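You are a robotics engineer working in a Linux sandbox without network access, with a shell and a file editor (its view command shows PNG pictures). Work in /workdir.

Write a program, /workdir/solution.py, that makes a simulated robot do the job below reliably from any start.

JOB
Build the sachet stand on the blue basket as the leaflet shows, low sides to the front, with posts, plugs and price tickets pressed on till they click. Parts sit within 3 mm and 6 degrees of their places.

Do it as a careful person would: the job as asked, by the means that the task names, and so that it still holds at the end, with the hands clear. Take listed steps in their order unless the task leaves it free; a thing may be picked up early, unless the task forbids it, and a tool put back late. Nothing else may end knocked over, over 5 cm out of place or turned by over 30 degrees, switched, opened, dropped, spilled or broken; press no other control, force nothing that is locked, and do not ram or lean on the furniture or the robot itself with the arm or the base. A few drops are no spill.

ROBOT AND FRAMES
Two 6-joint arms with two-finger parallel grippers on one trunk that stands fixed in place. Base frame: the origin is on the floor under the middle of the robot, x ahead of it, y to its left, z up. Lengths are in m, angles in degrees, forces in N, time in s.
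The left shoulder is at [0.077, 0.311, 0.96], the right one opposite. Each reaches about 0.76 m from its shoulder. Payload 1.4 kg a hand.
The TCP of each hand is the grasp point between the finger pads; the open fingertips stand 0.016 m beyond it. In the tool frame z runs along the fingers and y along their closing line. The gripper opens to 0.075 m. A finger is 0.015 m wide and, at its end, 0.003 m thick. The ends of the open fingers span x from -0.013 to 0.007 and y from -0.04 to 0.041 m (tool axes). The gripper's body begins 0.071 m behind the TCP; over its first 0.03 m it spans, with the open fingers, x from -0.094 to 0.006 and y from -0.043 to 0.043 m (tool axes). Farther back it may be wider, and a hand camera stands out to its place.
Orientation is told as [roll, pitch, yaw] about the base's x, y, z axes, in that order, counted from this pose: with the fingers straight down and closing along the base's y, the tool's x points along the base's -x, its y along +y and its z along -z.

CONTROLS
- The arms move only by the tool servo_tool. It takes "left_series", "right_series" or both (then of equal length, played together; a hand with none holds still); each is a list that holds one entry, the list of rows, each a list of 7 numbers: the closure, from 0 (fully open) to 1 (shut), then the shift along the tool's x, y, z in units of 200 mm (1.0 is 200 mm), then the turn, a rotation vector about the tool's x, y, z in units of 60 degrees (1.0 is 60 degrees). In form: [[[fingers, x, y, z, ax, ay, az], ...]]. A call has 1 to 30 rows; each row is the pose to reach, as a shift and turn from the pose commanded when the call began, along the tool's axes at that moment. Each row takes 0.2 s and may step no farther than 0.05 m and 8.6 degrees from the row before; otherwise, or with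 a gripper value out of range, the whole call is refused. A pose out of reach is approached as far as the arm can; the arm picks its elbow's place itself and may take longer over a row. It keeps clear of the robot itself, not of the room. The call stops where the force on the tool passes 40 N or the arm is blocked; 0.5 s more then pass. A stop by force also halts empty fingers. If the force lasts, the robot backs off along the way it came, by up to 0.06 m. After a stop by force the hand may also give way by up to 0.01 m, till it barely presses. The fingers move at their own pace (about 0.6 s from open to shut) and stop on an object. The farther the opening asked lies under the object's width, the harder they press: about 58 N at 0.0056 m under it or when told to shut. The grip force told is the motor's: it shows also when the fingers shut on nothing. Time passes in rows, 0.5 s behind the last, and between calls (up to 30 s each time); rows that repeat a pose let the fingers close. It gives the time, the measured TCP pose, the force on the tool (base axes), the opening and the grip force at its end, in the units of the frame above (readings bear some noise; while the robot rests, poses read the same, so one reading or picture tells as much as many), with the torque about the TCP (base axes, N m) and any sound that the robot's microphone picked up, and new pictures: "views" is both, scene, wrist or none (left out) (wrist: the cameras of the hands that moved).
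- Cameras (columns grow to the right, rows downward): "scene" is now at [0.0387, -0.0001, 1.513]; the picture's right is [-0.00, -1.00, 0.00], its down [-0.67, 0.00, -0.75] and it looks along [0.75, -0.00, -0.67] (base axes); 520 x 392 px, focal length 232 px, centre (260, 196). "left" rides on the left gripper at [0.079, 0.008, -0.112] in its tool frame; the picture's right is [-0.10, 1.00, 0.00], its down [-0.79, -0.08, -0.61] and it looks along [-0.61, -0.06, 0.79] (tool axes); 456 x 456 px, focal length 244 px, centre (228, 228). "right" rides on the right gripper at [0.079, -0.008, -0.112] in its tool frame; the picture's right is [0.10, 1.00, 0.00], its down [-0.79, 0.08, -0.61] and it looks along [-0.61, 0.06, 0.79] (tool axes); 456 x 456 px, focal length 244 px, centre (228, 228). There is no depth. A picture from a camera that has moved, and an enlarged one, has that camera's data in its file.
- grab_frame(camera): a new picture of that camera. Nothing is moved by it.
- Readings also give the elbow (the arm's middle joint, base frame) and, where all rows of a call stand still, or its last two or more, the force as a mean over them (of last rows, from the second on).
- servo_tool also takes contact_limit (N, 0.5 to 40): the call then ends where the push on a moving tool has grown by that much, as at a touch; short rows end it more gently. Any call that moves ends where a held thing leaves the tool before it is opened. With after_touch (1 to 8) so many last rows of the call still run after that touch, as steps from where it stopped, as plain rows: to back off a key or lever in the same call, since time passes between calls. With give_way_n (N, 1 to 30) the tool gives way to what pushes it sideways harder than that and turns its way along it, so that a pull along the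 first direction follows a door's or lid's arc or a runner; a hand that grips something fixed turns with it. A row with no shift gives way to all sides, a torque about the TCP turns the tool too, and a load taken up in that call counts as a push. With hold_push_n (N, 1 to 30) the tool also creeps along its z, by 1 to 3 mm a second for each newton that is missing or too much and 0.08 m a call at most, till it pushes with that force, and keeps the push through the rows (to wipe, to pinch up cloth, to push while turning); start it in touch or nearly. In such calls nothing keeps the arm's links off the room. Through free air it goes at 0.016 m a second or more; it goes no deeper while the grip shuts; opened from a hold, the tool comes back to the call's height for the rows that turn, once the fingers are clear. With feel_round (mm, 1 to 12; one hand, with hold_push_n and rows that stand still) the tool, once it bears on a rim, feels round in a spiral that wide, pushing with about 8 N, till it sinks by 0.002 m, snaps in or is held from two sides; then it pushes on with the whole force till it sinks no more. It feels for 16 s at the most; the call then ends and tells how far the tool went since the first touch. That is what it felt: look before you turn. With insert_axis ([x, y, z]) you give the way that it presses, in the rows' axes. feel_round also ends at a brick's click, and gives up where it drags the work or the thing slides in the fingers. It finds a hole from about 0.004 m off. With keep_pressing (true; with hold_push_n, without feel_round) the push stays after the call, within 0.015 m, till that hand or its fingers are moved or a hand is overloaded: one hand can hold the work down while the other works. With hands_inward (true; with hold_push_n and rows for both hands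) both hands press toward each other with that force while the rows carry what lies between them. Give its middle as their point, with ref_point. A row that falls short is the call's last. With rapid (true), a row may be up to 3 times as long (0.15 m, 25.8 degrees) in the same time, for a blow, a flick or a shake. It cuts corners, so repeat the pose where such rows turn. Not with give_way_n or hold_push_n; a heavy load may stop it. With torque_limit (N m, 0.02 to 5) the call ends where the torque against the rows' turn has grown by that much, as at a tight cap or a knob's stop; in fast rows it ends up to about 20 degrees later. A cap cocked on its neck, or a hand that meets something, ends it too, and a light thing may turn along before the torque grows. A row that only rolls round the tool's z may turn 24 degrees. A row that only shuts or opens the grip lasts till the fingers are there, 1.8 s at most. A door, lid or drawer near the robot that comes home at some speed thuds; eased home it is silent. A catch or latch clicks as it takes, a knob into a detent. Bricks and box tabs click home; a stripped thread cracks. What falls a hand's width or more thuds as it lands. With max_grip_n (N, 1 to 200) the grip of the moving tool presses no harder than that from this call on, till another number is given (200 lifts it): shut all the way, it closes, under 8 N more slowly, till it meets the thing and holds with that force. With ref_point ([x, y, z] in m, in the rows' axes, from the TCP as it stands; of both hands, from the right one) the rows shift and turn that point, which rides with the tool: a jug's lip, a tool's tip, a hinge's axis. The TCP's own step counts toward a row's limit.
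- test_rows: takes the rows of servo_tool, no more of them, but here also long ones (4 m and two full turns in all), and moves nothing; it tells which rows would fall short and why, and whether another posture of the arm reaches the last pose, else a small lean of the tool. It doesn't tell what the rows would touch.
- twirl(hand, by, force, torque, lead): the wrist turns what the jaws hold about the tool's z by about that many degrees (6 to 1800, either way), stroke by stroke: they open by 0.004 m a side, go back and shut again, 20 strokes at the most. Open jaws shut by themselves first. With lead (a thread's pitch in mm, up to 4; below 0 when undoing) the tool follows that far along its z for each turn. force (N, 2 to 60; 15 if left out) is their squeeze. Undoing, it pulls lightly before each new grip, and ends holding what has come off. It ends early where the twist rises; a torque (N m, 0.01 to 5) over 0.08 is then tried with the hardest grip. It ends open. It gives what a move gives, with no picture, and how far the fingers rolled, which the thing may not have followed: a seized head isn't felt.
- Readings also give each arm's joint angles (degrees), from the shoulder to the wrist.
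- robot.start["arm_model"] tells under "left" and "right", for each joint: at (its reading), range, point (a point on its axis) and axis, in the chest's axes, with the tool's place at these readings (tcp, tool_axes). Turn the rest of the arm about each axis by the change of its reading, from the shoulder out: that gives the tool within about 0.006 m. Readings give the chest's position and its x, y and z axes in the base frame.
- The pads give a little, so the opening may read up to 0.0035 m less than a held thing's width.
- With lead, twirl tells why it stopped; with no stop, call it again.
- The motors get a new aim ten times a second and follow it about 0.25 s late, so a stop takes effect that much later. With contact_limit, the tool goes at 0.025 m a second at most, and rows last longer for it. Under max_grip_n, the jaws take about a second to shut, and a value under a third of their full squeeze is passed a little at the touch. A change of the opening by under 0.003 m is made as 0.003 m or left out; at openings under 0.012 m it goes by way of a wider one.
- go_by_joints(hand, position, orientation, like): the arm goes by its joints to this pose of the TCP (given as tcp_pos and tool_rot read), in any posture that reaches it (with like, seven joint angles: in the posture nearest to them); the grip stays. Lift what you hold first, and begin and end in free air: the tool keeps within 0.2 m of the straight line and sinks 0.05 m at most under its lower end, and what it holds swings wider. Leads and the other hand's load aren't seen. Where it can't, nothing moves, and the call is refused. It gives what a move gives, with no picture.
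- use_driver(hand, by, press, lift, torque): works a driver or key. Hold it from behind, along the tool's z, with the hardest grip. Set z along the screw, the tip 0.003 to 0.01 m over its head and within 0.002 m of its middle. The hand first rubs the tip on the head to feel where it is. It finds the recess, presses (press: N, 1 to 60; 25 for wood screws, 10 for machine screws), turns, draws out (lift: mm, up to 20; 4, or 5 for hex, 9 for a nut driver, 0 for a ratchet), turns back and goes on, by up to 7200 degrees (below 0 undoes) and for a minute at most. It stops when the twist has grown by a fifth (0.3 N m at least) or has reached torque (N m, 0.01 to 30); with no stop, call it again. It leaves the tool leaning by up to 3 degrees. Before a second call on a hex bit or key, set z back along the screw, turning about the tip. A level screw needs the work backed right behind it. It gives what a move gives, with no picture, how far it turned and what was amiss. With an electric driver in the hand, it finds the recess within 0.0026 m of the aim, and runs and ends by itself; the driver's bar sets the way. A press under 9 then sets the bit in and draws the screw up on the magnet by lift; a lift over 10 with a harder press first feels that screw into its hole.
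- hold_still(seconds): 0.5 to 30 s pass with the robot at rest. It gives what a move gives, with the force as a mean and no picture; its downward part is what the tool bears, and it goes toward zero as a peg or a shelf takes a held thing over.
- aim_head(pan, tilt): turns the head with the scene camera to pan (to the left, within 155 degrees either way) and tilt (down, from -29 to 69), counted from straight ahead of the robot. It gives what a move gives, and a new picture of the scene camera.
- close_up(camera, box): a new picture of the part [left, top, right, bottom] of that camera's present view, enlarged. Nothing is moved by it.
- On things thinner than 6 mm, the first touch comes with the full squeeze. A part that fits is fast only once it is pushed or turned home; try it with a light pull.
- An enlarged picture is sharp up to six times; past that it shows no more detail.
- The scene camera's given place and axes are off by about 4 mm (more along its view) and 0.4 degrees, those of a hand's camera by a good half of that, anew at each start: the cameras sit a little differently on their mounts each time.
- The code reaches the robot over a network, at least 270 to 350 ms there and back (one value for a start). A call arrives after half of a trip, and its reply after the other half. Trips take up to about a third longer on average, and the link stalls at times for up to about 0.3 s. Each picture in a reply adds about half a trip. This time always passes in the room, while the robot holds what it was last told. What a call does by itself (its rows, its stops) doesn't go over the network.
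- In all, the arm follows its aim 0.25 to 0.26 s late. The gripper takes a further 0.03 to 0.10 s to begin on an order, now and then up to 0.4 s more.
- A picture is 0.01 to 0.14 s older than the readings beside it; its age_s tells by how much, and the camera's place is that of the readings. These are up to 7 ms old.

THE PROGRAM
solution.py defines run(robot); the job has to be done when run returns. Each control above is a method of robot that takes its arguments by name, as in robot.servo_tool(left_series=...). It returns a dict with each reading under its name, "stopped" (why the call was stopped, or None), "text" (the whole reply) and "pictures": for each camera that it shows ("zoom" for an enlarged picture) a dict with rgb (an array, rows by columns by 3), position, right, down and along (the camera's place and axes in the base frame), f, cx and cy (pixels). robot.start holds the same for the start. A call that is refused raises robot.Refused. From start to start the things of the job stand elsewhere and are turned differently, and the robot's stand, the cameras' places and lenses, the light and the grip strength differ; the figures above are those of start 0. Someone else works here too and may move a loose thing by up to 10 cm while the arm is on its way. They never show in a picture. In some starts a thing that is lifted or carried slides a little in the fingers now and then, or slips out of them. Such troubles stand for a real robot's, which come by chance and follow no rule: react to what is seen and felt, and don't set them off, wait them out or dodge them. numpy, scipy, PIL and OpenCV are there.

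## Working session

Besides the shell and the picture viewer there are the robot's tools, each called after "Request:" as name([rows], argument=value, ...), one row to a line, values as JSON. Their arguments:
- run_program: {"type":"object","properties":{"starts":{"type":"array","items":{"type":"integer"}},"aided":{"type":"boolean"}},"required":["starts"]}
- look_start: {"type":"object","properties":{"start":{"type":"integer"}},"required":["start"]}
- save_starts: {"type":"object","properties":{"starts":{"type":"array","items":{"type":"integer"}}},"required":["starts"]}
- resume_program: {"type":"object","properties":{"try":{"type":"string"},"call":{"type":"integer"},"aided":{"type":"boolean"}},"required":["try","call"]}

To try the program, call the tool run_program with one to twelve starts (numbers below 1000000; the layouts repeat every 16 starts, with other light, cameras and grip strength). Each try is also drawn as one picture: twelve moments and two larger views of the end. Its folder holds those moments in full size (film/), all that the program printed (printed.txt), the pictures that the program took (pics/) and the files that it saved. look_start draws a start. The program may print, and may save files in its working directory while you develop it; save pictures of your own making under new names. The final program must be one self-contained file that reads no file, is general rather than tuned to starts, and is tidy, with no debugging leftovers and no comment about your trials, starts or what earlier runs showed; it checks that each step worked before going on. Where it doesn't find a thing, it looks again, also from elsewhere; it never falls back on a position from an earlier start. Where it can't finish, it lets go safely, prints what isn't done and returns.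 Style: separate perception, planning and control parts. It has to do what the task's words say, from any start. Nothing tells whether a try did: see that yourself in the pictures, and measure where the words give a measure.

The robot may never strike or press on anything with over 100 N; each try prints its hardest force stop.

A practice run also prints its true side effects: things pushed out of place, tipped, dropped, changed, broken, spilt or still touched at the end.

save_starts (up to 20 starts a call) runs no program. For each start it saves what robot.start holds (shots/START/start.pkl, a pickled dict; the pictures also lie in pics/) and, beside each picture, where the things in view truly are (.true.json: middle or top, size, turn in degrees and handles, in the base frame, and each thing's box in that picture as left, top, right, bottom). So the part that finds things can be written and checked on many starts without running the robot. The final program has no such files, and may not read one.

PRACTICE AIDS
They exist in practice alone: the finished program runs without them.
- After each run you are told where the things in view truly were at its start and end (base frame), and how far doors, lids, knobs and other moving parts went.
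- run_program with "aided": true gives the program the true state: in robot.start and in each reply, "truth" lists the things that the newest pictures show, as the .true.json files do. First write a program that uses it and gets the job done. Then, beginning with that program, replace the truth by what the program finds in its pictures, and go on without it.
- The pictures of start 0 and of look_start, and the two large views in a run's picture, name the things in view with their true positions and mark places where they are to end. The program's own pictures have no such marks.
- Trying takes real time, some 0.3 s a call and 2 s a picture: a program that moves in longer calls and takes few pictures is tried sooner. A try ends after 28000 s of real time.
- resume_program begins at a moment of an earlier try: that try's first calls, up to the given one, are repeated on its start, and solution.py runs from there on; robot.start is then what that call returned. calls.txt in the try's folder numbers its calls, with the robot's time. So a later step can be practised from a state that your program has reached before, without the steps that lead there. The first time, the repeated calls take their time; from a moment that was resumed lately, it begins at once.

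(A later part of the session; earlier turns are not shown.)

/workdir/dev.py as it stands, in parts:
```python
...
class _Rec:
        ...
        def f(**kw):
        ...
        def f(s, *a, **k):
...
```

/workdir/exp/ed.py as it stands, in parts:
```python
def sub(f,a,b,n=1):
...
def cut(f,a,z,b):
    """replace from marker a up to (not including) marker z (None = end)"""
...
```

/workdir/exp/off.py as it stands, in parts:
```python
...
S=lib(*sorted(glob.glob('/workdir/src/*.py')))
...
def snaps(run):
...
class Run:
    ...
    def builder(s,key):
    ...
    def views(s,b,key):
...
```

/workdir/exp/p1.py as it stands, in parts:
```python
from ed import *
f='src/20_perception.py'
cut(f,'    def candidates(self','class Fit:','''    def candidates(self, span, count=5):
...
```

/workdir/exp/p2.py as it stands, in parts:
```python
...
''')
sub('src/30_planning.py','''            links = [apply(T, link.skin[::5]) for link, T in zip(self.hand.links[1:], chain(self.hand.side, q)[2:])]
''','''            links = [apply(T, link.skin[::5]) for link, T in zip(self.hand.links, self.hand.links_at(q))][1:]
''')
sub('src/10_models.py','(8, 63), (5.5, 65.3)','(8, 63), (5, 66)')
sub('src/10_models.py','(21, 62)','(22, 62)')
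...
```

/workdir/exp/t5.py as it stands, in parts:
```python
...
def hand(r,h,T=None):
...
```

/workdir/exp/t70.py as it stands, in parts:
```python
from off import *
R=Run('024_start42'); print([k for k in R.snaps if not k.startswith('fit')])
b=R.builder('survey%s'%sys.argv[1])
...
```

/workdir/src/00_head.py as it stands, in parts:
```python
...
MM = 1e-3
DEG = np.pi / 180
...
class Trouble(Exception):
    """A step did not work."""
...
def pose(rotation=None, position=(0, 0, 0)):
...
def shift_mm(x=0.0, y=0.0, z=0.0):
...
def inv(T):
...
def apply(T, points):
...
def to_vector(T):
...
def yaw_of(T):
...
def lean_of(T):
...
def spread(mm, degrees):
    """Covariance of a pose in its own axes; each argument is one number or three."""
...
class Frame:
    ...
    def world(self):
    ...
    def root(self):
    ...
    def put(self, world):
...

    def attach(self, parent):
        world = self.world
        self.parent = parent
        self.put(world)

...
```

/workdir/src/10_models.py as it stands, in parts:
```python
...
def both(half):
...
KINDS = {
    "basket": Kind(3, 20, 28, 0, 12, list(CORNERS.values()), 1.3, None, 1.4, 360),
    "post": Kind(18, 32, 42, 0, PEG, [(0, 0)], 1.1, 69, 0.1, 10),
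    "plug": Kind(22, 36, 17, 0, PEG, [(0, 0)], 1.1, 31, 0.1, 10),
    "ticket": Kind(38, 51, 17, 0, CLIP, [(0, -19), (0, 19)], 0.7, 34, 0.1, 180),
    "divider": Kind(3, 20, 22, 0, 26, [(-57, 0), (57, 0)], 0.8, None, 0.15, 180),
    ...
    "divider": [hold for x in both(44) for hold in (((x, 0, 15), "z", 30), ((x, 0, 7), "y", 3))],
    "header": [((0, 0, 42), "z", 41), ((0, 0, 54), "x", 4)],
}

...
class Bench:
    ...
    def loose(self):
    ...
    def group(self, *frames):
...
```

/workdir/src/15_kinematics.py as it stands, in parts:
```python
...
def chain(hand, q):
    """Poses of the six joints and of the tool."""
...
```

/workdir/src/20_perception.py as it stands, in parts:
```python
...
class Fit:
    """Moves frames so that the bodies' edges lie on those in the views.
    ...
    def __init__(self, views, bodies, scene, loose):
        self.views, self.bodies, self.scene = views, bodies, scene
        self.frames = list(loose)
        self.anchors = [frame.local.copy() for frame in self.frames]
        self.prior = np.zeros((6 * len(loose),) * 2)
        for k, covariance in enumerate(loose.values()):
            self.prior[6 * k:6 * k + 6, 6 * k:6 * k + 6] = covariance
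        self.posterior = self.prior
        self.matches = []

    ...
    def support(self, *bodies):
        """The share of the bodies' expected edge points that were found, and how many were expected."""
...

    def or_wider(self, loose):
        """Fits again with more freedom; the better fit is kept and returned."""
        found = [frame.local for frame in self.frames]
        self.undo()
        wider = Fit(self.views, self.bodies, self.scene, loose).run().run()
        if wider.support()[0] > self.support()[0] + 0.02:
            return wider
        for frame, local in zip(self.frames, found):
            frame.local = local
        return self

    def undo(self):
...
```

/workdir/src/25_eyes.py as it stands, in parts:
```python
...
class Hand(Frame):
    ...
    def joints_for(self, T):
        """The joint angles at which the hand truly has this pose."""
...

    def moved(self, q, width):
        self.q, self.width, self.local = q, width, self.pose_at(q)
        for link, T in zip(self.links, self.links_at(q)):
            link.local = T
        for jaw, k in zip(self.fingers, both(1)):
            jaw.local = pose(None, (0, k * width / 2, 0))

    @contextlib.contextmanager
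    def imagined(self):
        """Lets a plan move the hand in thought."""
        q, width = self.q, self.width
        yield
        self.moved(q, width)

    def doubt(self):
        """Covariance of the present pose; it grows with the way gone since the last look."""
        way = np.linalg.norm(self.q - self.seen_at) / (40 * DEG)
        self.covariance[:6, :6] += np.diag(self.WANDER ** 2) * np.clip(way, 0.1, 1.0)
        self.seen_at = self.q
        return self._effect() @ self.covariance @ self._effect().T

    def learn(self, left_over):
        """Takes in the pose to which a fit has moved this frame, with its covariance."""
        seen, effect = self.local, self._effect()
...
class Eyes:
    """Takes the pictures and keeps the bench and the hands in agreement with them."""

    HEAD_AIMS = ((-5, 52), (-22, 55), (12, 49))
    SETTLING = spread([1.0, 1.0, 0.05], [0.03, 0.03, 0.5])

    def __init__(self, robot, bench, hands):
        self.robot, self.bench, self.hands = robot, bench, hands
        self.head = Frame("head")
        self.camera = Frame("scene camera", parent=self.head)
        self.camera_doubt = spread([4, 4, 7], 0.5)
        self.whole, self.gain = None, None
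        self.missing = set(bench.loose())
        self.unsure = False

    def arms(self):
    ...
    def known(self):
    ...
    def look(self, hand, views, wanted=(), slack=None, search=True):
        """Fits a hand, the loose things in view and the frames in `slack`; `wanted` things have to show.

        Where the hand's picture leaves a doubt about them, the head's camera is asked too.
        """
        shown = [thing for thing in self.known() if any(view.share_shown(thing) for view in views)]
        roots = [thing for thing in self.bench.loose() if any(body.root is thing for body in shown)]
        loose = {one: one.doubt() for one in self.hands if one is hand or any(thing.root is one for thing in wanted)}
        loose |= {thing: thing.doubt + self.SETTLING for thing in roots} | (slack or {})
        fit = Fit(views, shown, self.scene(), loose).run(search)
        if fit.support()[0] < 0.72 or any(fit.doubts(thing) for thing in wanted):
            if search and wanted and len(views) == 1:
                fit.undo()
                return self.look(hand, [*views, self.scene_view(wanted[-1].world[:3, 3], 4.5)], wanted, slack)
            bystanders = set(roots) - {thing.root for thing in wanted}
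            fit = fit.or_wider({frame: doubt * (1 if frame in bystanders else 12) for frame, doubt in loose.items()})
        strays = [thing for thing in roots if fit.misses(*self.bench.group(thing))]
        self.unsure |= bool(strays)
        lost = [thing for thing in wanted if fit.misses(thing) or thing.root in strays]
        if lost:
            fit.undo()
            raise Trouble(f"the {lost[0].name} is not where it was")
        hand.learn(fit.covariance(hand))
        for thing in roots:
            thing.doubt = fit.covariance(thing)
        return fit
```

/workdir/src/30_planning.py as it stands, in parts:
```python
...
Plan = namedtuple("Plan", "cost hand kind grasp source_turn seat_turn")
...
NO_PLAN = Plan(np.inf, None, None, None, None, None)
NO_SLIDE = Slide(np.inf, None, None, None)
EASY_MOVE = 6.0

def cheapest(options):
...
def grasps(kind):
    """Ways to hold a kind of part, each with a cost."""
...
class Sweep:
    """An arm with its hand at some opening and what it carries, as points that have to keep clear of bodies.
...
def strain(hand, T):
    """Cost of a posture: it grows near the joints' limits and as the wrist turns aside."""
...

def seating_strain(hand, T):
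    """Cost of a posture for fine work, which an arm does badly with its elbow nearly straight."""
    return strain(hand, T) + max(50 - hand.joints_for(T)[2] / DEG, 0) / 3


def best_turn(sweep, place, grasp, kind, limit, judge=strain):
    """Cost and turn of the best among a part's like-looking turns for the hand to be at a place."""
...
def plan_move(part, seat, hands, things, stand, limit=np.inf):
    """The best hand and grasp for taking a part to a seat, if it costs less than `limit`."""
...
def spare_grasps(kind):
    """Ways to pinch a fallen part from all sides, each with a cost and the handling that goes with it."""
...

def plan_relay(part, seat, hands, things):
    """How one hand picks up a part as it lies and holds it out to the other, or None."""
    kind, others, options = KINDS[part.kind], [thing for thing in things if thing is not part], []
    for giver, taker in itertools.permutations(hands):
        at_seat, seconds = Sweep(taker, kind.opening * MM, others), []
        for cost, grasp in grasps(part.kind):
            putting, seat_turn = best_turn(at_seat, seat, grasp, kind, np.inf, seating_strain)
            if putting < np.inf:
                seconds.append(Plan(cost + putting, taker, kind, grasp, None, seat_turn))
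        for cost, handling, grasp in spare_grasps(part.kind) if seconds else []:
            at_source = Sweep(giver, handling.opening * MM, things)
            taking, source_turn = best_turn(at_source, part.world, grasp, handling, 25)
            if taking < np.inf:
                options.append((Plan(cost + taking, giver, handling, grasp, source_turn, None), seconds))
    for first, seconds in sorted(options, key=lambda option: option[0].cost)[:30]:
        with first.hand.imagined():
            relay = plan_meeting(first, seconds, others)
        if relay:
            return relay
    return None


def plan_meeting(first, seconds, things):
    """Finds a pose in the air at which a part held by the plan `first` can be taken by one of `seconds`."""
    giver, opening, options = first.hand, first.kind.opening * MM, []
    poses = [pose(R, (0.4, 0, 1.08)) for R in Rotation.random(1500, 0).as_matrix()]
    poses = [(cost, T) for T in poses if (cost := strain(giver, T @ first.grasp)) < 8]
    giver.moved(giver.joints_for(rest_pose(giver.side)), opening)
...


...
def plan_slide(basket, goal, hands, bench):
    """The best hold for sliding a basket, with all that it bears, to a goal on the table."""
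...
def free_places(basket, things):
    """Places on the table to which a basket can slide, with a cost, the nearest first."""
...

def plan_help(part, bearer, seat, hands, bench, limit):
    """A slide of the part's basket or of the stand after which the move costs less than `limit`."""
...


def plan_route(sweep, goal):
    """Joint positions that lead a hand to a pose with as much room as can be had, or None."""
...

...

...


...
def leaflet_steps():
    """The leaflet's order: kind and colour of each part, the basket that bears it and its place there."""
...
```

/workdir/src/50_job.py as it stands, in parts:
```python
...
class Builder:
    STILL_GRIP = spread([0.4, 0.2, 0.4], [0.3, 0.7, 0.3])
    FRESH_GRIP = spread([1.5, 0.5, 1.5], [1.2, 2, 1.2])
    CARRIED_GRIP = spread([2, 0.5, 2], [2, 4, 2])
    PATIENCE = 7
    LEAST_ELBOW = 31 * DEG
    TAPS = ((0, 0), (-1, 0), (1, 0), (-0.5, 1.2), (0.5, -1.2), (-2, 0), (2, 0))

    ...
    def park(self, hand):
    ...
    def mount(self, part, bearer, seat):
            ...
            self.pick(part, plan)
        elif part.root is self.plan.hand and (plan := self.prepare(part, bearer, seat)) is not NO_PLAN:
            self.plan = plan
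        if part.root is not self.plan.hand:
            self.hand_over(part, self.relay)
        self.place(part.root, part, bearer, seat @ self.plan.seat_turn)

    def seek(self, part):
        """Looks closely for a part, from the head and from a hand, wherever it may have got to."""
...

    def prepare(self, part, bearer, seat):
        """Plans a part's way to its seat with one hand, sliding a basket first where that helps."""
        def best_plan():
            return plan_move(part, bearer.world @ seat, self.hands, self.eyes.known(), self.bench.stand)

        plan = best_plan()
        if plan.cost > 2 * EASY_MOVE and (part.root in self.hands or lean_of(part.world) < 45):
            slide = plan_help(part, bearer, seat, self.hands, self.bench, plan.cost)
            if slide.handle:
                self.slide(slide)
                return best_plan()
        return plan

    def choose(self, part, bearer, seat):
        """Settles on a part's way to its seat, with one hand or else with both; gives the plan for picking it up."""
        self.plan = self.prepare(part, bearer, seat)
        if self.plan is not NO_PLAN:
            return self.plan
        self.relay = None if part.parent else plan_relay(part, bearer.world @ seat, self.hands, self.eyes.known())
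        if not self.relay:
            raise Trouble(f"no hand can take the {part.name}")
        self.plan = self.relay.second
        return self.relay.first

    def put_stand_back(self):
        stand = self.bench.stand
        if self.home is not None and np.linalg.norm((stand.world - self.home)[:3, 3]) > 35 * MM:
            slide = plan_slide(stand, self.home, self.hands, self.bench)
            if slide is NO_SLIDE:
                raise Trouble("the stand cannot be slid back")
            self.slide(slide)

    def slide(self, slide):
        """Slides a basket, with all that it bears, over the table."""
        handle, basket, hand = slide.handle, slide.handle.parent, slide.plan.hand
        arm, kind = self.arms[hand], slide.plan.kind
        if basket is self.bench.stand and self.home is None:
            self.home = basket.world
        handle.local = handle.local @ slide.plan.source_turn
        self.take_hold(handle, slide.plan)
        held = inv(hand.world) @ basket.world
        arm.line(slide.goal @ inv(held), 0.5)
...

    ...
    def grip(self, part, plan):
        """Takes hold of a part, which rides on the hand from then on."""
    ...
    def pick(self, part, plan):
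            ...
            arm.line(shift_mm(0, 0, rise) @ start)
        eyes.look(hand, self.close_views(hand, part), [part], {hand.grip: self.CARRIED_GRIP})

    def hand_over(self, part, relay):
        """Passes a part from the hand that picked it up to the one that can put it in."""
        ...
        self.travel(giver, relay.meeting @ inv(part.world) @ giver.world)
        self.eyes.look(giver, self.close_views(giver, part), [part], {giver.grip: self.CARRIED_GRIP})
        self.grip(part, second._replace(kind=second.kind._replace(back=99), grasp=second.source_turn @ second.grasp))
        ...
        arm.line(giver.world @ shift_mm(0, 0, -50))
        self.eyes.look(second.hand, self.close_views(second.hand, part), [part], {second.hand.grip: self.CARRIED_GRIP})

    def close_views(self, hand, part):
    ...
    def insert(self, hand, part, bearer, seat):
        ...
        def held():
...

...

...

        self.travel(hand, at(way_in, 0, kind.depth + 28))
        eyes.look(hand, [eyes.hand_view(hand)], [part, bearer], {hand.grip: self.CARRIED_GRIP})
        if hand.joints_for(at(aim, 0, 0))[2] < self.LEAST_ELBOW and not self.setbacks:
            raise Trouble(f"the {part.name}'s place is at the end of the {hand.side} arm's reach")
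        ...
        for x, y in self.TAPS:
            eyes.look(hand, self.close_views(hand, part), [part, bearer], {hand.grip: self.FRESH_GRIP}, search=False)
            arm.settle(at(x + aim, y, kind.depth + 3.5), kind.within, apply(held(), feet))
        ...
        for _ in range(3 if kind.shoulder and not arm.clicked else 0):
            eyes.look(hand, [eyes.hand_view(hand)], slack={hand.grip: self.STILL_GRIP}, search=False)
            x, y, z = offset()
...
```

```bash
cd /workdir && cat exp/ed.py && cat > /tmp/e1.py <<'E'
from ed import *
sub('20_perception','''    def or_wider(self, loose):
        """Fits again with more freedom; the better fit is kept and returned."""
        found = [frame.local for frame in self.frames]
        self.undo()
        wider = Fit(self.views, self.bodies, self.scene, loose).run().run()
        if wider.support()[0] > self.support()[0] + 0.02:
            return wider
''','''    def or_wider(self, loose, margin, *bodies):
        """Fits again with more freedom. That fit is kept and returned if it suits the bodies better by a margin."""
        found = [frame.local for frame in self.frames]
        share, expected = self.support(*bodies)
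        margin += 2 / max(expected, 1)
        if share + margin > 1:
            return self
        self.undo()
        wider = Fit(self.views, self.bodies, self.scene, self.loose | loose).run().run()
        if wider.support(*bodies)[0] > share + margin and np.prod(wider.support(*bodies)) > share * expected:
            return wider
''')
sub('20_perception','''        self.views, self.bodies, self.scene = views, bodies, scene
''','''        self.views, self.bodies, self.scene, self.loose = views, bodies, scene, loose
''')
sub('25_eyes','''    SETTLING = spread([1.0, 1.0, 0.05], [0.03, 0.03, 0.5])
''','''    SETTLING = spread([1.0, 1.0, 0.05], [0.03, 0.03, 0.5])
    FIRM_GRIP = spread([0.25, 0.15, 0.25], 0.25)
    SLID_GRIP = spread([3.5, 0.6, 3.5], [3, 6, 3])
''')
sub('25_eyes','''        Where the hand's picture leaves a doubt about them, the head's camera is asked too.
''','''        Where the hand's picture leaves a doubt about them, the head's camera is asked too.
        A held part is taken to have slid in the fingers only where that suits the pictures much better.
''')
sub('25_eyes','''        loose |= {thing: thing.doubt + self.SETTLING for thing in roots} | (slack or {})
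''','''        loose |= {thing: thing.doubt + self.SETTLING for thing in roots} | {hand.grip: self.FIRM_GRIP} | (slack or {})
''')
sub('25_eyes','''            bystanders = set(roots) - {thing.root for thing in wanted}
            fit = fit.or_wider({frame: doubt * (1 if frame in bystanders else 12) for frame, doubt in loose.items()})
''','''            steady = {hand.grip, *roots} - {thing.root for thing in wanted}
            fit = fit.or_wider({frame: 12 * doubt for frame, doubt in loose.items() if frame not in steady}, 0.015)
        for part in self.bench.group(hand):
            fit = fit.or_wider({hand.grip: self.SLID_GRIP}, 0.13, part)
''')
sub('50_job','''    STILL_GRIP = spread([0.4, 0.2, 0.4], [0.3, 0.7, 0.3])
    FRESH_GRIP = spread([1.5, 0.5, 1.5], [1.2, 2, 1.2])
    CARRIED_GRIP = spread([2, 0.5, 2], [2, 4, 2])
''','''    FRESH_GRIP = spread([0.8, 0.4, 0.8], 1.0)
''')
sub('50_job','''self.close_views(hand, part), [part], {hand.grip: self.CARRIED_GRIP})''','''self.close_views(hand, part), [part], {hand.grip: self.FRESH_GRIP})''')
sub('50_job',''', [part], {giver.grip: self.CARRIED_GRIP})''',''', [part], {giver.grip: self.FRESH_GRIP})''')
sub('50_job','''{second.hand.grip: self.CARRIED_GRIP})''','''{second.hand.grip: self.FRESH_GRIP})''')
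sub('50_job',''', [part, bearer], {hand.grip: self.CARRIED_GRIP})''',''', [part, bearer])''')
sub('50_job',''', [part, bearer], {hand.grip: self.FRESH_GRIP}, search''',''', [part, bearer], search''')
sub('50_job','''slack={hand.grip: self.STILL_GRIP}, search''','''search''')
E
./py /tmp/e1.py; cat > exp/t73.py <<'E'
"""replays the held-part looks with the present look(), carrying the in-grip pose forward"""
from off import *
steps=list(S.leaflet_steps())
ow=S.Fit.or_wider; LOG=[]
def spy(s,loose,margin,*bodies):
    run0=S.Fit.run; got=[]
    def r(f,*a): run0(f,*a); got.append((f.support(*bodies),[fr.local.copy() for fr in loose],[a for a,fr in zip(f.anchors,f.frames) if fr in loose])); return f
    S.Fit.run=r; out=ow(s,loose,margin,*bodies); S.Fit.run=run0
    if bodies: LOG.append((s.support(*bodies),got and got[-1][0],out is not s,S.to_vector(S.inv(got[-1][2][0])@got[-1][1][0])*np.repeat([1e3,57.3],3) if got else None))
    return out
S.Fit.or_wider=spy
for run in sys.argv[1:]:
    R=Run(run); rows=[]; seq={}
    for key in R.snaps:
        if key.startswith('step'): step=int(key[4:])
        if key.startswith('fit'): seq.setdefault(step,[]).append(key)
    for step,keys in seq.items():
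        kind,colour,bearer,at=steps[step]; n=0; G=None; looks=[]
        for key in keys:
            b=R.builder(key); held=b.bench.group(*b.hands)
            if not held: continue
            part=held[0]; hand,views=R.views(b,key); B=b.bench.baskets[bearer]
            if hand is not part.root: continue
            old=hand.grip.local.copy()
            if G is not None: hand.grip.local=G
            del LOG[:]; err=''
            try:
                if n==0: b.eyes.look(hand,views,slack={hand.grip:b.FRESH_GRIP},search=False)
                elif n==1: b.eyes.look(hand,views,[part],{hand.grip:b.FRESH_GRIP})
                else: b.eyes.look(hand,views,[part,B] if len(views)>1 else [],search=n==2)
            except S.Trouble as t: err=str(t)
            G=hand.grip.local.copy(); n+=1; seat=B.world@S.shift_mm(*at)
            looks.append(dict(key=key,log=LOG[-1] if LOG else None,err=err,G=G,old=old,off=S.apply(S.inv(seat)@part.world,(0,0,.006))*1e3-(0,0,6),yaw=S.yaw_of(S.inv(seat)@part.world),nv=len(views)))
        rows.append((run,step,kind,looks))
    pickle.dump(rows,open('/tmp/t73_%s.pkl'%run,'wb'))
E
cat > exp/t73s.py <<'E'
from off import *
np.set_printoptions(suppress=True,precision=1,linewidth=200)
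rows=sum([pickle.load(open(f,'rb')) for f in sorted(glob.glob('/tmp/t73_*'))],[])
for kind in('ticket','post','plug'):
    rr=[r[3][-1] for r in rows if r[2]==kind and len(r[3])==5]; E=np.array([r['off'] for r in rr]); a=np.radians([r['yaw'] for r in rr])
    E=np.stack([E[...,0]*np.cos(a)+E[...,1]*np.sin(a),-E[...,0]*np.sin(a)+E[...,1]*np.cos(a),E[...,2]],-1)
    print(kind,len(rr),'mean',np.round(E.mean(0),2).tolist(),'sd',np.round(E.std(0),2).tolist(),'max',np.abs(E[:,:2]).max(0))
for run,step,kind,looks in rows:
    for n,l in enumerate(looks):
        g=l['log']
        if l['err'] or g and g[1] and (g[2] or g[1][0]-g[0][0]>float(sys.argv[1]) or g[0][0]<.6): print(run[9:],step,kind,n,l['key'],'%.2f/%d -> %.2f/%d'%(*g[0],*g[1]),'TAKEN' if g[2] else '',g[3],l['err'])
E
time (ls runs | grep ^024 | xargs -P2 -n1 ./py exp/t73.py); ./py exp/t73s.py .07
```

```text
def sub(f,a,b,n=1):
    f='/workdir/'+f
    s=open(f).read(); assert s.count(a)>=1,(f,a); assert n==0 or s.count(a)==1,('many',f,a); open(f,'w').write(s.replace(a,b))
def cut(f,a,z,b):
    """replace from marker a up to (not including) marker z (None = end)"""
    f='/workdir/'+f
    s=open(f).read(); assert s.count(a)==1,(f,a,s.count(a)); i=s.index(a); j=len(s) if z is None else s.index(z,i+1); open(f,'w').write(s[:i]+b+s[j:])
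ticket 5 mean [-0.15, 0.06, 1.68] sd [0.25, 0.42, 0.28] max [0.6 0.6]
post 13 mean [0.12, -0.11, 1.55] sd [0.38, 0.31, 0.3] max [0.7 0.7]
plug 2 mean [-0.2, 0.25, 2.26] sd [0.6, 0.17, 0.39] max [0.8 0.4]Traceback (most recent call last):
  File "/tmp/e1.py", line 2, in <module>
    sub('20_perception','''    def or_wider(self, loose):
    ~~~^^^^^^^^^^^^^^^^^^^^^^^^^^^^^^^^^^^^^^^^^^^^^^^^^^
            """Fits again with more freedom; the better fit is kept and returned."""
            ^^^^^^^^^^^^^^^^^^^^^^^^^^^^^^^^^^^^^^^^^^^^^^^^^^^^^^^^^^^^^^^^^^^^^^^^
    ...<15 lines>...
                return wider
                ^^^^^^^^^^^^
    ''')
    ^^^^
  File "/workdir/exp/ed.py", line 3, in sub
    s=open(f).read(); assert s.count(a)>=1,(f,a); assert n==0 or s.count(a)==1,('many',f,a); open(f,'w').write(s.replace(a,b))
      ~~~~^^^
FileNotFoundError: [Errno 2] No such file or directory: '/workdir/20_perception'
Traceback (most recent call last):
  File "/workdir/exp/t73.py", line 28, in <module>
    if n==0: b.eyes.look(hand,views,slack={hand.grip:b.FRESH_GRIP},search=False)
             ~~~~~~~~~~~^^^^^^^^^^^^^^^^^^^^^^^^^^^^^^^^^^^^^^^^^^^^^^^^^^^^^^^^
  File "/workdir/src/25_eyes.py", line 287, in look
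    fit = fit.or_wider({frame: doubt * (1 if frame in bystanders else 12) for frame, doubt in loose.items()})
TypeError: spy() missing 1 required positional argument: 'margin'
Traceback (most recent call last):
  File "/workdir/exp/t73.py", line 30, in <module>
    else: b.eyes.look(hand,views,[part,B] if len(views)>1 else [],search=n==2)
          ~~~~~~~~~~~^^^^^^^^^^^^^^^^^^^^^^^^^^^^^^^^^^^^^^^^^^^^^^^^^^^^^^^^^
  File "/workdir/src/25_eyes.py", line 287, in look
    fit = fit.or_wider({frame: doubt * (1 if frame in bystanders else 12) for frame, doubt in loose.items()})
TypeError: spy() missing 1 required positional argument: 'margin'
Traceback (most recent call last):
  File "/workdir/exp/t73.py", line 30, in <module>
    else: b.eyes.look(hand,views,[part,B] if len(views)>1 else [],search=n==2)
          ~~~~~~~~~~~^^^^^^^^^^^^^^^^^^^^^^^^^^^^^^^^^^^^^^^^^^^^^^^^^^^^^^^^^
  File "/workdir/src/25_eyes.py", line 287, in look
    fit = fit.or_wider({frame: doubt * (1 if frame in bystanders else 12) for frame, doubt in loose.items()})
TypeError: spy() missing 1 required positional argument: 'margin'
Traceback (most recent call last):
  File "/workdir/exp/t73.py", line 30, in <module>
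    else: b.eyes.look(hand,views,[part,B] if len(views)>1 else [],search=n==2)
          ~~~~~~~~~~~^^^^^^^^^^^^^^^^^^^^^^^^^^^^^^^^^^^^^^^^^^^^^^^^^^^^^^^^^
  File "/workdir/src/25_eyes.py", line 287, in look
    fit = fit.or_wider({frame: doubt * (1 if frame in bystanders else 12) for frame, doubt in loose.items()})
TypeError: spy() missing 1 required positional argument: 'margin'
Traceback (most recent call last):
  File "/workdir/exp/t73.py", line 30, in <module>
    else: b.eyes.look(hand,views,[part,B] if len(views)>1 else [],search=n==2)
          ~~~~~~~~~~~^^^^^^^^^^^^^^^^^^^^^^^^^^^^^^^^^^^^^^^^^^^^^^^^^^^^^^^^^
  File "/workdir/src/25_eyes.py", line 287, in look
    fit = fit.or_wider({frame: doubt * (1 if frame in bystanders else 12) for frame, doubt in loose.items()})
TypeError: spy() missing 1 required positional argument: 'margin'
Traceback (most recent call last):
  File "/workdir/exp/t73.py", line 30, in <module>
    else: b.eyes.look(hand,views,[part,B] if len(views)>1 else [],search=n==2)
          ~~~~~~~~~~~^^^^^^^^^^^^^^^^^^^^^^^^^^^^^^^^^^^^^^^^^^^^^^^^^^^^^^^^^
  File "/workdir/src/25_eyes.py", line 287, in look
    fit = fit.or_wider({frame: doubt * (1 if frame in bystanders else 12) for frame, doubt in loose.items()})
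TypeError: spy() missing 1 required positional argument: 'margin'
Traceback (most recent call last):
  File "/workdir/exp/t73.py", line 30, in <module>
    else: b.eyes.look(hand,views,[part,B] if len(views)>1 else [],search=n==2)
          ~~~~~~~~~~~^^^^^^^^^^^^^^^^^^^^^^^^^^^^^^^^^^^^^^^^^^^^^^^^^^^^^^^^^
  File "/workdir/src/25_eyes.py", line 287, in look
    fit = fit.or_wider({frame: doubt * (1 if frame in bystanders else 12) for frame, doubt in loose.items()})
TypeError: spy() missing 1 required positional argument: 'margin'
Traceback (most recent call last):
  File "/workdir/exp/t73.py", line 30, in <module>
    else: b.eyes.look(hand,views,[part,B] if len(views)>1 else [],search=n==2)
          ~~~~~~~~~~~^^^^^^^^^^^^^^^^^^^^^^^^^^^^^^^^^^^^^^^^^^^^^^^^^^^^^^^^^
  File "/workdir/src/25_eyes.py", line 287, in look
    fit = fit.or_wider({frame: doubt * (1 if frame in bystanders else 12) for frame, doubt in loose.items()})
TypeError: spy() missing 1 required positional argument: 'margin'
Traceback (most recent call last):
  File "/workdir/exp/t73.py", line 29, in <module>
    elif n==1: b.eyes.look(hand,views,[part],{hand.grip:b.FRESH_GRIP})
               ~~~~~~~~~~~^^^^^^^^^^^^^^^^^^^^^^^^^^^^^^^^^^^^^^^^^^^^
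  File "/workdir/src/25_eyes.py", line 287, in look
    fit = fit.or_wider({frame: doubt * (1 if frame in bystanders else 12) for frame, doubt in loose.items()})
TypeError: spy() missing 1 required positional argument: 'margin'
Traceback (most recent call last):
  File "/workdir/exp/t73.py", line 28, in <module>
    if n==0: b.eyes.look(hand,views,slack={hand.grip:b.FRESH_GRIP},search=False)
             ~~~~~~~~~~~^^^^^^^^^^^^^^^^^^^^^^^^^^^^^^^^^^^^^^^^^^^^^^^^^^^^^^^^
  File "/workdir/src/25_eyes.py", line 287, in look
    fit = fit.or_wider({frame: doubt * (1 if frame in bystanders else 12) for frame, doubt in loose.items()})
TypeError: spy() missing 1 required positional argument: 'margin'

real	5m57.652s
user	11m27.661s
sys	0m4.695s
```

```bash
cd /workdir && sed -i "s|    f='/workdir/'+f|    f='/workdir/'+(f if '.' in f else 'src/%s.py'%f)|" exp/ed.py && ./py /tmp/e1.py && rm /tmp/t73_* && (ls runs | grep ^024 | nohup xargs -P2 -n1 ./py exp/t73.py > /tmp/t73.log 2>&1 &) ; sleep 100; cat /tmp/t73.log | tail -5
```

```text
(no output)
```

```bash
cd /workdir && cat > /tmp/e2.py <<'E'
from ed import *
sub('30_planning','''def seating_strain(hand, T):
    """Cost of a posture for fine work, which an arm does badly with its elbow nearly straight."""
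    return strain(hand, T) + max(50 - hand.joints_for(T)[2] / DEG, 0) / 3
''','''def elbow_bend(hand, T):
    """The least bend of the elbow, in degrees, on the last of the way down to a pose."""
    return min(hand.joints_for(shift_mm(0, 0, rise) @ T)[2] for rise in (0, 25)) / DEG


def seating_strain(hand, T):
    """Cost of a posture for fine work, which an arm does badly with its elbow nearly straight."""
    return strain(hand, T) + max(50 - elbow_bend(hand, T), 0) / 3
''')
sub('50_job','''hand.joints_for(at(aim, 0, 0))[2] < self.LEAST_ELBOW''','''elbow_bend(hand, at(aim, 0, 0)) < self.LEAST_BEND''')
sub('50_job','''    LEAST_ELBOW = 31 * DEG''','''    LEAST_BEND = 31''')
sub('10_models','''    "header": [((0, 0, 42), "z", 41), ((0, 0, 54), "x", 4)],
''','''    "header": [((0, 0, 42), "z", 41), ((0, 0, 54), "x", 4), *(((0, y, 8), "y", 12) for y in both(95)),
               *(((x, y, 54), "y", 16) for x in both(2) for y in both(95))],
''')
E
./py /tmp/e2.py; cat >> exp/t70.py <<'E'
import time
B=b.bench.baskets['green']; seat=S.shift_mm(60,0,31)
for tag,T in (('here',B.world),('home',b.home@S.inv(b.bench.stand.world)@B.world)):
    t=time.time(); r=S.plan_relay(part,T@seat,b.hands,b.bench.things)
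    print(tag,r and (r.first.hand.side,r.first.cost,r.first.kind.width,r.second.cost,np.round(r.second.grasp[:3,3]*1e3)),time.time()-t)
E
./py exp/t70.py 747 2>&1 | tail -6
```

```text
all left []
all right []
no stand left []
no stand right [(np.float64(8.7), 12, array([24., 67., 63., -5., -6.,  0.])), (np.float64(10.7), 12, array([24., 76., 38., 21., -5., -0.])), (np.float64(11.7), 12, array([24., 68., 62., -5., -6.,  0.]))]
here None 5.316032409667969
home None 5.8765106201171875
```

```bash
cd /workdir && cat > /tmp/e3.py <<'E'
from ed import *
cut('30_planning','def plan_relay(','def plan_meeting(','''def pinches(part, hand, things, limit=35):
    """The plans by which a hand can pick up a part as it lies."""
    for cost, handling, grasp in spare_grasps(part.kind):
        if handling.symmetry < 360 or cost + strain(hand, part.world @ grasp) < limit:
            sweep = Sweep(hand, handling.opening * MM, things)
            taking, source_turn = best_turn(sweep, part.world, grasp, handling, min(limit - cost, 25))
            if taking < np.inf:
                yield Plan(cost + taking, hand, handling, grasp, source_turn, None)


def plan_relay(part, seat, hands, things):
    """How one hand picks up a part as it lies and holds it out to the other, or None."""
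    kind, others, options = KINDS[part.kind], [thing for thing in things if thing is not part], []
    for giver, taker in itertools.permutations(hands):
        at_seat, seconds = Sweep(taker, kind.opening * MM, others), []
        for cost, grasp in grasps(part.kind):
            putting, seat_turn = best_turn(at_seat, seat, grasp, kind, np.inf, seating_strain)
            if putting < np.inf:
                seconds.append(Plan(cost + putting, taker, kind, grasp, None, seat_turn))
        if seconds:
            options += [(first, seconds) for first in pinches(part, giver, things)]
    for first, seconds in sorted(options, key=lambda option: option[0].cost)[:30]:
        with first.hand.imagined():
            relay = plan_meeting(first, seconds, others)
        if relay:
            return relay
    return None


''')
cut('30_planning','def plan_help(','def plan_route(','''def plan_help(baskets, best_plan, hands, bench, limit, least=EASY_MOVE):
    """A slide of one of the baskets after which `best_plan` finds a move that costs less than `limit`.

    No move is expected to cost less than `least`.
    """
    options = []
    for basket in baskets:
        start = basket.world
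        for cost, goal in list(free_places(basket, bench.things)):
            to_spend = min([limit] + [option[0] + 0.5 for option in options]) - cost
            if to_spend > least:
                basket.put(goal)
                options.append((cost + best_plan(to_spend).cost, basket, goal))
                basket.put(start)
    for cost, basket, goal in sorted(options, key=lambda option: option[0]):
        slide = plan_slide(basket, goal, hands, bench) if cost < limit else NO_SLIDE
        if slide.handle:
            return slide
    return NO_SLIDE


''')
sub('50_job','''        elif part.root is self.plan.hand and (plan := self.prepare(part, bearer, seat)) is not NO_PLAN:
            self.plan = plan
        if part.root is not self.plan.hand:
            self.hand_over(part, self.relay)
''','''        if part.root is not self.plan.hand:
            self.hand_over(part, self.relay)
        if self.setbacks and (plan := self.prepare(part, bearer, seat)) is not NO_PLAN:
            self.plan = plan
''')
cut('50_job','    def prepare(','    def put_stand_back(','''    def prepare(self, part, bearer, seat):
        """Plans a part's way to its seat with one hand, sliding a basket first where that helps."""
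        def best_plan(limit=np.inf, things=None):
            return plan_move(part, bearer.world @ seat, self.hands, things or self.eyes.known(), bearer.root, limit)

        plan = best_plan()
        if plan.cost > 2 * EASY_MOVE and (part.root in self.hands or lean_of(part.world) < 45):
            baskets = [basket for basket in self.bench.baskets.values() if basket in (part.root, bearer.root)]
            least = best_plan(things=[part.root]).cost if part.root.name == "header rack" else EASY_MOVE
            slide = plan_help(baskets, best_plan, self.hands, self.bench, plan.cost, least)
            if slide.handle:
                self.slide(slide)
                return best_plan()
        return plan

    def prepare_relay(self, part, bearer, seat):
        """Plans a fallen part's way to its seat with both hands, sliding the stand away from it if need be."""
        def best_pinch(limit=35):
            return cheapest(itertools.chain([NO_PLAN], *(pinches(part, one, things, limit) for one in self.hands)))

        things = self.eyes.known()
        if best_pinch() is NO_PLAN:
            slide = plan_help([bearer.root], best_pinch, self.hands, self.bench, 35)
            if slide.handle:
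                self.slide(slide)
        return plan_relay(part, bearer.world @ seat, self.hands, things)

    def choose(self, part, bearer, seat):
        """Settles on a part's way to its seat, with one hand or else with both; gives the plan for picking it up."""
        self.plan = self.prepare(part, bearer, seat)
        if self.plan is not NO_PLAN:
            return self.plan
        self.relay = None if part.parent else self.prepare_relay(part, bearer, seat)
        if not self.relay:
            raise Trouble(f"no hand can take the {part.name}")
        self.plan = self.relay.second
        return self.relay.first

''')
sub('50_job','''        handle.local = handle.local @ slide.plan.source_turn
''','''        handle.local = handle.local @ slide.plan.source_turn
        self.park(arm.partner.hand)
''')
E
./py /tmp/e3.py; cat > exp/t74.py <<'E'
from off import *
import time
R=Run('024_start42'); b=R.builder('survey747'); b.eyes.missing=set()
part=[t for t in b.bench.things if t.kind=='header'][0]
def slide(sl): print('slide',sl.plan.hand.side,np.round(sl.goal[:3,3]*1e3),sl.cost); sl.handle.parent.put(sl.goal)
b.slide=slide
t=time.time(); r=b.prepare_relay(part,b.bench.baskets['green'],S.shift_mm(60,0,31))
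print(r and (r.first.hand.side,r.first.cost,r.first.kind.width,r.second.cost,np.round(r.second.grasp[:3,3]*1e3)),time.time()-t)
print([(np.round((T-b.bench.stand.world)[:2,3]*1e3).tolist()) for c,T in S.free_places(b.bench.stand,b.bench.things)])
E
./py exp/t74.py; cat /tmp/t73.log | tail -3; ls /tmp/t73_*
```

```text
slide left [ 632. -219.  740.] 3.884514077445601
None 66.42670464515686
[[-15.0, 0.0], [15.0, 0.0], [0.0, -20.0], [0.0, 20.0], [-15.0, -20.0], [-15.0, 20.0], [15.0, -20.0], [15.0, 20.0], [-30.0, 0.0], [-30.0, -20.0], [-30.0, 20.0], [0.0, -40.0], [0.0, 40.0], [-15.0, -40.0], [-15.0, 40.0], [15.0, -40.0], [15.0, 40.0], [-45.0, 0.0], [-45.0, 20.0], [-30.0, -40.0], [-30.0, 40.0], [0.0, -60.0], [0.0, 60.0], [-45.0, 40.0], [-15.0, -60.0], [-15.0, 60.0], [15.0, -60.0], [15.0, 60.0], [-30.0, 60.0], [-60.0, 40.0], [-45.0, 60.0], [0.0, -80.0], [-15.0, -80.0], [15.0, -80.0], [-30.0, 80.0], [-45.0, 80.0], [0.0, -100.0], [-15.0, -100.0], [15.0, -100.0], [-30.0, 100.0], [-45.0, 100.0], [0.0, -120.0], [-15.0, -120.0], [15.0, -120.0], [-30.0, 120.0], [-45.0, 120.0], [0.0, -140.0], [-15.0, -140.0], [15.0, -140.0], [-30.0, 140.0], [0.0, -160.0], [-15.0, -160.0], [15.0, -160.0]]
/tmp/t73_024_start42.pkl
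/tmp/t73_024_start43.pkl
```

```bash
cd /workdir && cat > exp/t74.py <<'E'
from off import *
import time
R=Run('024_start42'); b=R.builder('survey747'); b.eyes.missing=set()
part=[t for t in b.bench.things if t.kind=='header'][0]; st=b.bench.stand; st.put(S.shift_mm(0,-20,0)@st.world)
B=b.bench.baskets['green']; seat=S.shift_mm(60,0,31); K=S.KINDS['header']; L,Rr=b.hands
others=[t for t in b.bench.things if t is not part]
firsts=sorted(S.pinches(part,Rr,b.bench.things),key=lambda p:p.cost); print([round(p.cost) for p in firsts])
here=st.world
for T in (here,b.home):
    st.put(T); sw=S.Sweep(L,K.opening*S.MM,others); sec=[]
    for c,g in S.grasps('header'):
        p,Sx=S.best_turn(sw,B.world@seat,g,K,np.inf,S.seating_strain)
        if p<np.inf: sec.append(S.Plan(c+p,L,K,g,None,Sx))
    print(len(sec),min([p.cost for p in sec]+[99]))
    if sec:
        t=time.time()
        with Rr.imagined(): r=S.plan_meeting(firsts[0],sec,others)
        print(r and (r.second.cost,np.round(r.second.grasp[:3,3]*1e3),r.meeting),time.time()-t)
E
./py exp/t74.py; ls /tmp/t73_*
```

```text
[9, 11, 12, 12, 14, 16]
0 99
40 5.491581738512969
(np.float64(5.491581738512969), array([ -9., 103.,  61.]), array([[ 0.4 , -0.86,  0.32,  0.4 ],
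       [ 0.22,  0.43,  0.88,  0.  ],
       [-0.89, -0.28,  0.36,  1.08],
       [ 0.  ,  0.  ,  0.  ,  1.  ]])) 0.6819546222686768
/tmp/t73_024_start42.pkl
/tmp/t73_024_start43.pkl
```

```bash
cd /workdir && cat > /tmp/e4.py <<'E'
from ed import *
sub('00_head','''    def attach(self, parent):''','''    @contextlib.contextmanager
    def imagined_at(self, world):
        """Lets a plan move the frame in thought."""
        local = self.local
        self.put(world)
        yield
        self.local = local

    def attach(self, parent):''')
cut('30_planning','def plan_relay(','def plan_meeting(','''def plan_relay(part, firsts, seat, hands, things):
    """How one hand picks up a part by one of the plans `firsts` and holds it out to the other, or None."""
    kind, others = KINDS[part.kind], [thing for thing in things if thing is not part]
    seconds = {hand: [] for hand in hands}
    for giver, taker in itertools.permutations(hands):
        at_seat = Sweep(taker, kind.opening * MM, others)
        for cost, grasp in grasps(part.kind):
            putting, seat_turn = best_turn(at_seat, seat, grasp, kind, np.inf, seating_strain)
            if putting < np.inf:
                seconds[giver].append(Plan(cost + putting, taker, kind, grasp, None, seat_turn))
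    for first in [plan for plan in firsts if seconds[plan.hand]][:30]:
        with first.hand.imagined():
            relay = plan_meeting(first, seconds[first.hand], others)
        if relay:
            return relay
    return None


''')
cut('30_planning','def pinches(','def plan_relay(','''def plan_pinches(part, hands, things, limit=HARD_MOVE):
    """The plans for picking up a part as it lies, the best first."""
    plans = []
    for hand, (cost, handling, grasp) in itertools.product(hands, spare_grasps(part.kind)):
        if handling.symmetry < 360 or cost + strain(hand, part.world @ grasp) < limit:
            sweep = Sweep(hand, handling.opening * MM, things)
            taking, source_turn = best_turn(sweep, part.world, grasp, handling, limit - cost)
            if taking < np.inf:
                plans.append(Plan(cost + taking, hand, handling, grasp, source_turn, None))
    return sorted(plans, key=lambda plan: plan.cost)


''')
sub('30_planning','EASY_MOVE = 6.0','EASY_MOVE, HARD_MOVE = 6.0, 32.0')
cut('50_job','    def prepare_relay(','    def choose(','''    def prepare_relay(self, part, bearer, seat):
        """Plans a fallen part's way to its seat with both hands, sliding the stand away from it if need be."""
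        def best_pinch(limit):
            return (plan_pinches(part, self.hands, things, limit) + [NO_PLAN])[0]

        things, stand = self.eyes.known(), self.bench.stand
        if best_pinch(HARD_MOVE) is NO_PLAN:
            slide = plan_help([stand], best_pinch, self.hands, self.bench, HARD_MOVE)
            if slide.handle:
                self.slide(slide)
        firsts = plan_pinches(part, self.hands, things)
        for place in [stand.world] + [self.home] * (self.home is not None):
            with stand.imagined_at(place):
                relay = plan_relay(part, firsts, bearer.world @ seat, self.hands, things)
            if relay:
                return relay
        return None

''')
sub('30_planning','''        start = basket.world
        for cost, goal in list(free_places(basket, bench.things)):
            to_spend = min([limit] + [option[0] + 0.5 for option in options]) - cost
            if to_spend > least:
                basket.put(goal)
                options.append((cost + best_plan(to_spend).cost, basket, goal))
                basket.put(start)
''','''        for cost, goal in free_places(basket, bench.things):
            to_spend = min([limit] + [option[0] + 0.5 for option in options]) - cost
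            if to_spend > least:
                with basket.imagined_at(goal):
                    options.append((cost + best_plan(to_spend).cost, basket, goal))
''')
E
./py /tmp/e4.py; cat > exp/t74.py <<'E'
from off import *
import time
R=Run('024_start42'); b=R.builder('survey747'); b.eyes.missing=set()
part=[t for t in b.bench.things if t.kind=='header'][0]
def slide(sl): print('slide',sl.plan.hand.side,np.round(sl.goal[:3,3]*1e3),sl.cost); sl.handle.parent.put(sl.goal)
b.slide=slide
t=time.time(); r=b.prepare_relay(part,b.bench.baskets['green'],S.shift_mm(60,0,31))
print(r and (r.first.hand.side,r.first.cost,r.first.kind.width,r.second.cost,np.round(r.second.grasp[:3,3]*1e3)),time.time()-t)
E
./py exp/t74.py;  ls /tmp/t73_*; tail -3 /tmp/t73.log; grep -n _SNAP -r exp/*.py | head -3 | cut -c1-200
```

```text
slide left [ 632. -219.  740.] 3.884514077445601
('right', np.float64(8.716355268891185), 12, np.float64(5.491581738512969), array([ -9., 103.,  61.])) 68.03942155838013
/tmp/t73_024_start42.pkl
/tmp/t73_024_start43.pkl
```

```bash
cd /workdir && ps aux | grep t73 | head; ls -la /tmp/t73*; cat py; ls exp
```

```text
agent     4212  0.0  0.0   3528  2412 ?        S    23:31   0:00 xargs -P2 -n1 ./py exp/t73.py
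agent     4317  0.0  0.0   4320  2624 ?        S    23:36   0:00 grep t73
-rw-r--r-- 1 agent agent     0 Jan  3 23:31 /tmp/t73.log
-rw-r--r-- 1 agent agent 40942 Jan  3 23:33 /tmp/t73_024_start42.pkl
-rw-r--r-- 1 agent agent 46792 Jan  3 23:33 /tmp/t73_024_start43.pkl
-rw-r--r-- 1 agent agent 47768 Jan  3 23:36 /tmp/t73_024_start44.pkl
#!/bin/bash
OMP_NUM_THREADS=1 OPENBLAS_NUM_THREADS=1 PYTHONPATH=/workdir:/workdir/exp:$PYTHONPATH exec python3 "$@"
ba.py
base.py
clicks.py
d5.pkl
drops.py
e1.py
e2.py
e3.py
e4.py
e5.py
e6.py
ed.py
ins.py
ins2.py
j2.py
j3.py
j4.py
jd.py
jl.py
layouts.py
mk1.py
off.py
opt.py
opt_data.py
opt_drop.py
p1.py
p2.py
p3.py
p4.py
p5.py
res.py
slides.py
steps.py
sup.py
t1.py
t10.py
t11.py
t12.py
t13.py
t14.py
t15.py
t16.py
t17.py
t18.py
t19.py
t2.py
t20.py
t3.py
t30.py
t31.py
t32.py
t33.py
t34.py
t35.py
t36.py
t37.py
t38.py
t39.py
t4.py
t40.py
t41.py
t42.py
t43.py
t44.py
t45.py
t46.py
t5.py
t50.py
t51.py
t52.py
t53.py
t54.py
t55.py
t56.py
t57.py
t58.py
t6.py
t60.py
t61.py
t62.py
t63.py
t64.py
t65.py
t7.py
t70.py
t71.py
t72.py
t73.py
t73s.py
t74.py
t8.py
t9.py
w11.pkl
```

```bash
cd /workdir && cat > exp/mksnap.py <<'E'
"""mksnap.py RUN CALL [LAST]: writes exp/opt_snap.py for resume_program at that call"""
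import pickle,sys,base64
with open(f'/workdir/runs/{sys.argv[1]}/snaps.pkl','rb') as f:
    while 1:
        k,d=pickle.load(f)
        if k.startswith('step') and d['call']==int(sys.argv[2]): break
s='_SNAP = %r\n'%base64.b64encode(pickle.dumps(d))
if len(sys.argv)>3: s+='_LAST = %s\n'%sys.argv[3]
if d['eyes'][-1]: s+='''_m0 = Builder.mount
def _m(s, *a): s.setbacks = max(s.setbacks, 1 if s.done == %d else 0); return _m0(s, *a)
Builder.mount = _m
'''%d['b']['done']
open('/workdir/exp/opt_snap.py','w').write(s); print(k,len(s))
E
./py exp/mksnap.py 024_start42 730; sleep 560; ls /tmp/t73_*
```

```text
step16 33036
/tmp/t73_024_start42.pkl
/tmp/t73_024_start43.pkl
/tmp/t73_024_start44.pkl
/tmp/t73_024_start45.pkl
/tmp/t73_024_start46.pkl
/tmp/t73_024_start47.pkl
/tmp/t73_024_start49.pkl
/tmp/t73_024_start50.pkl
/tmp/t73_024_start51.pkl
/tmp/t73_024_start52.pkl
/tmp/t73_024_start56.pkl
```

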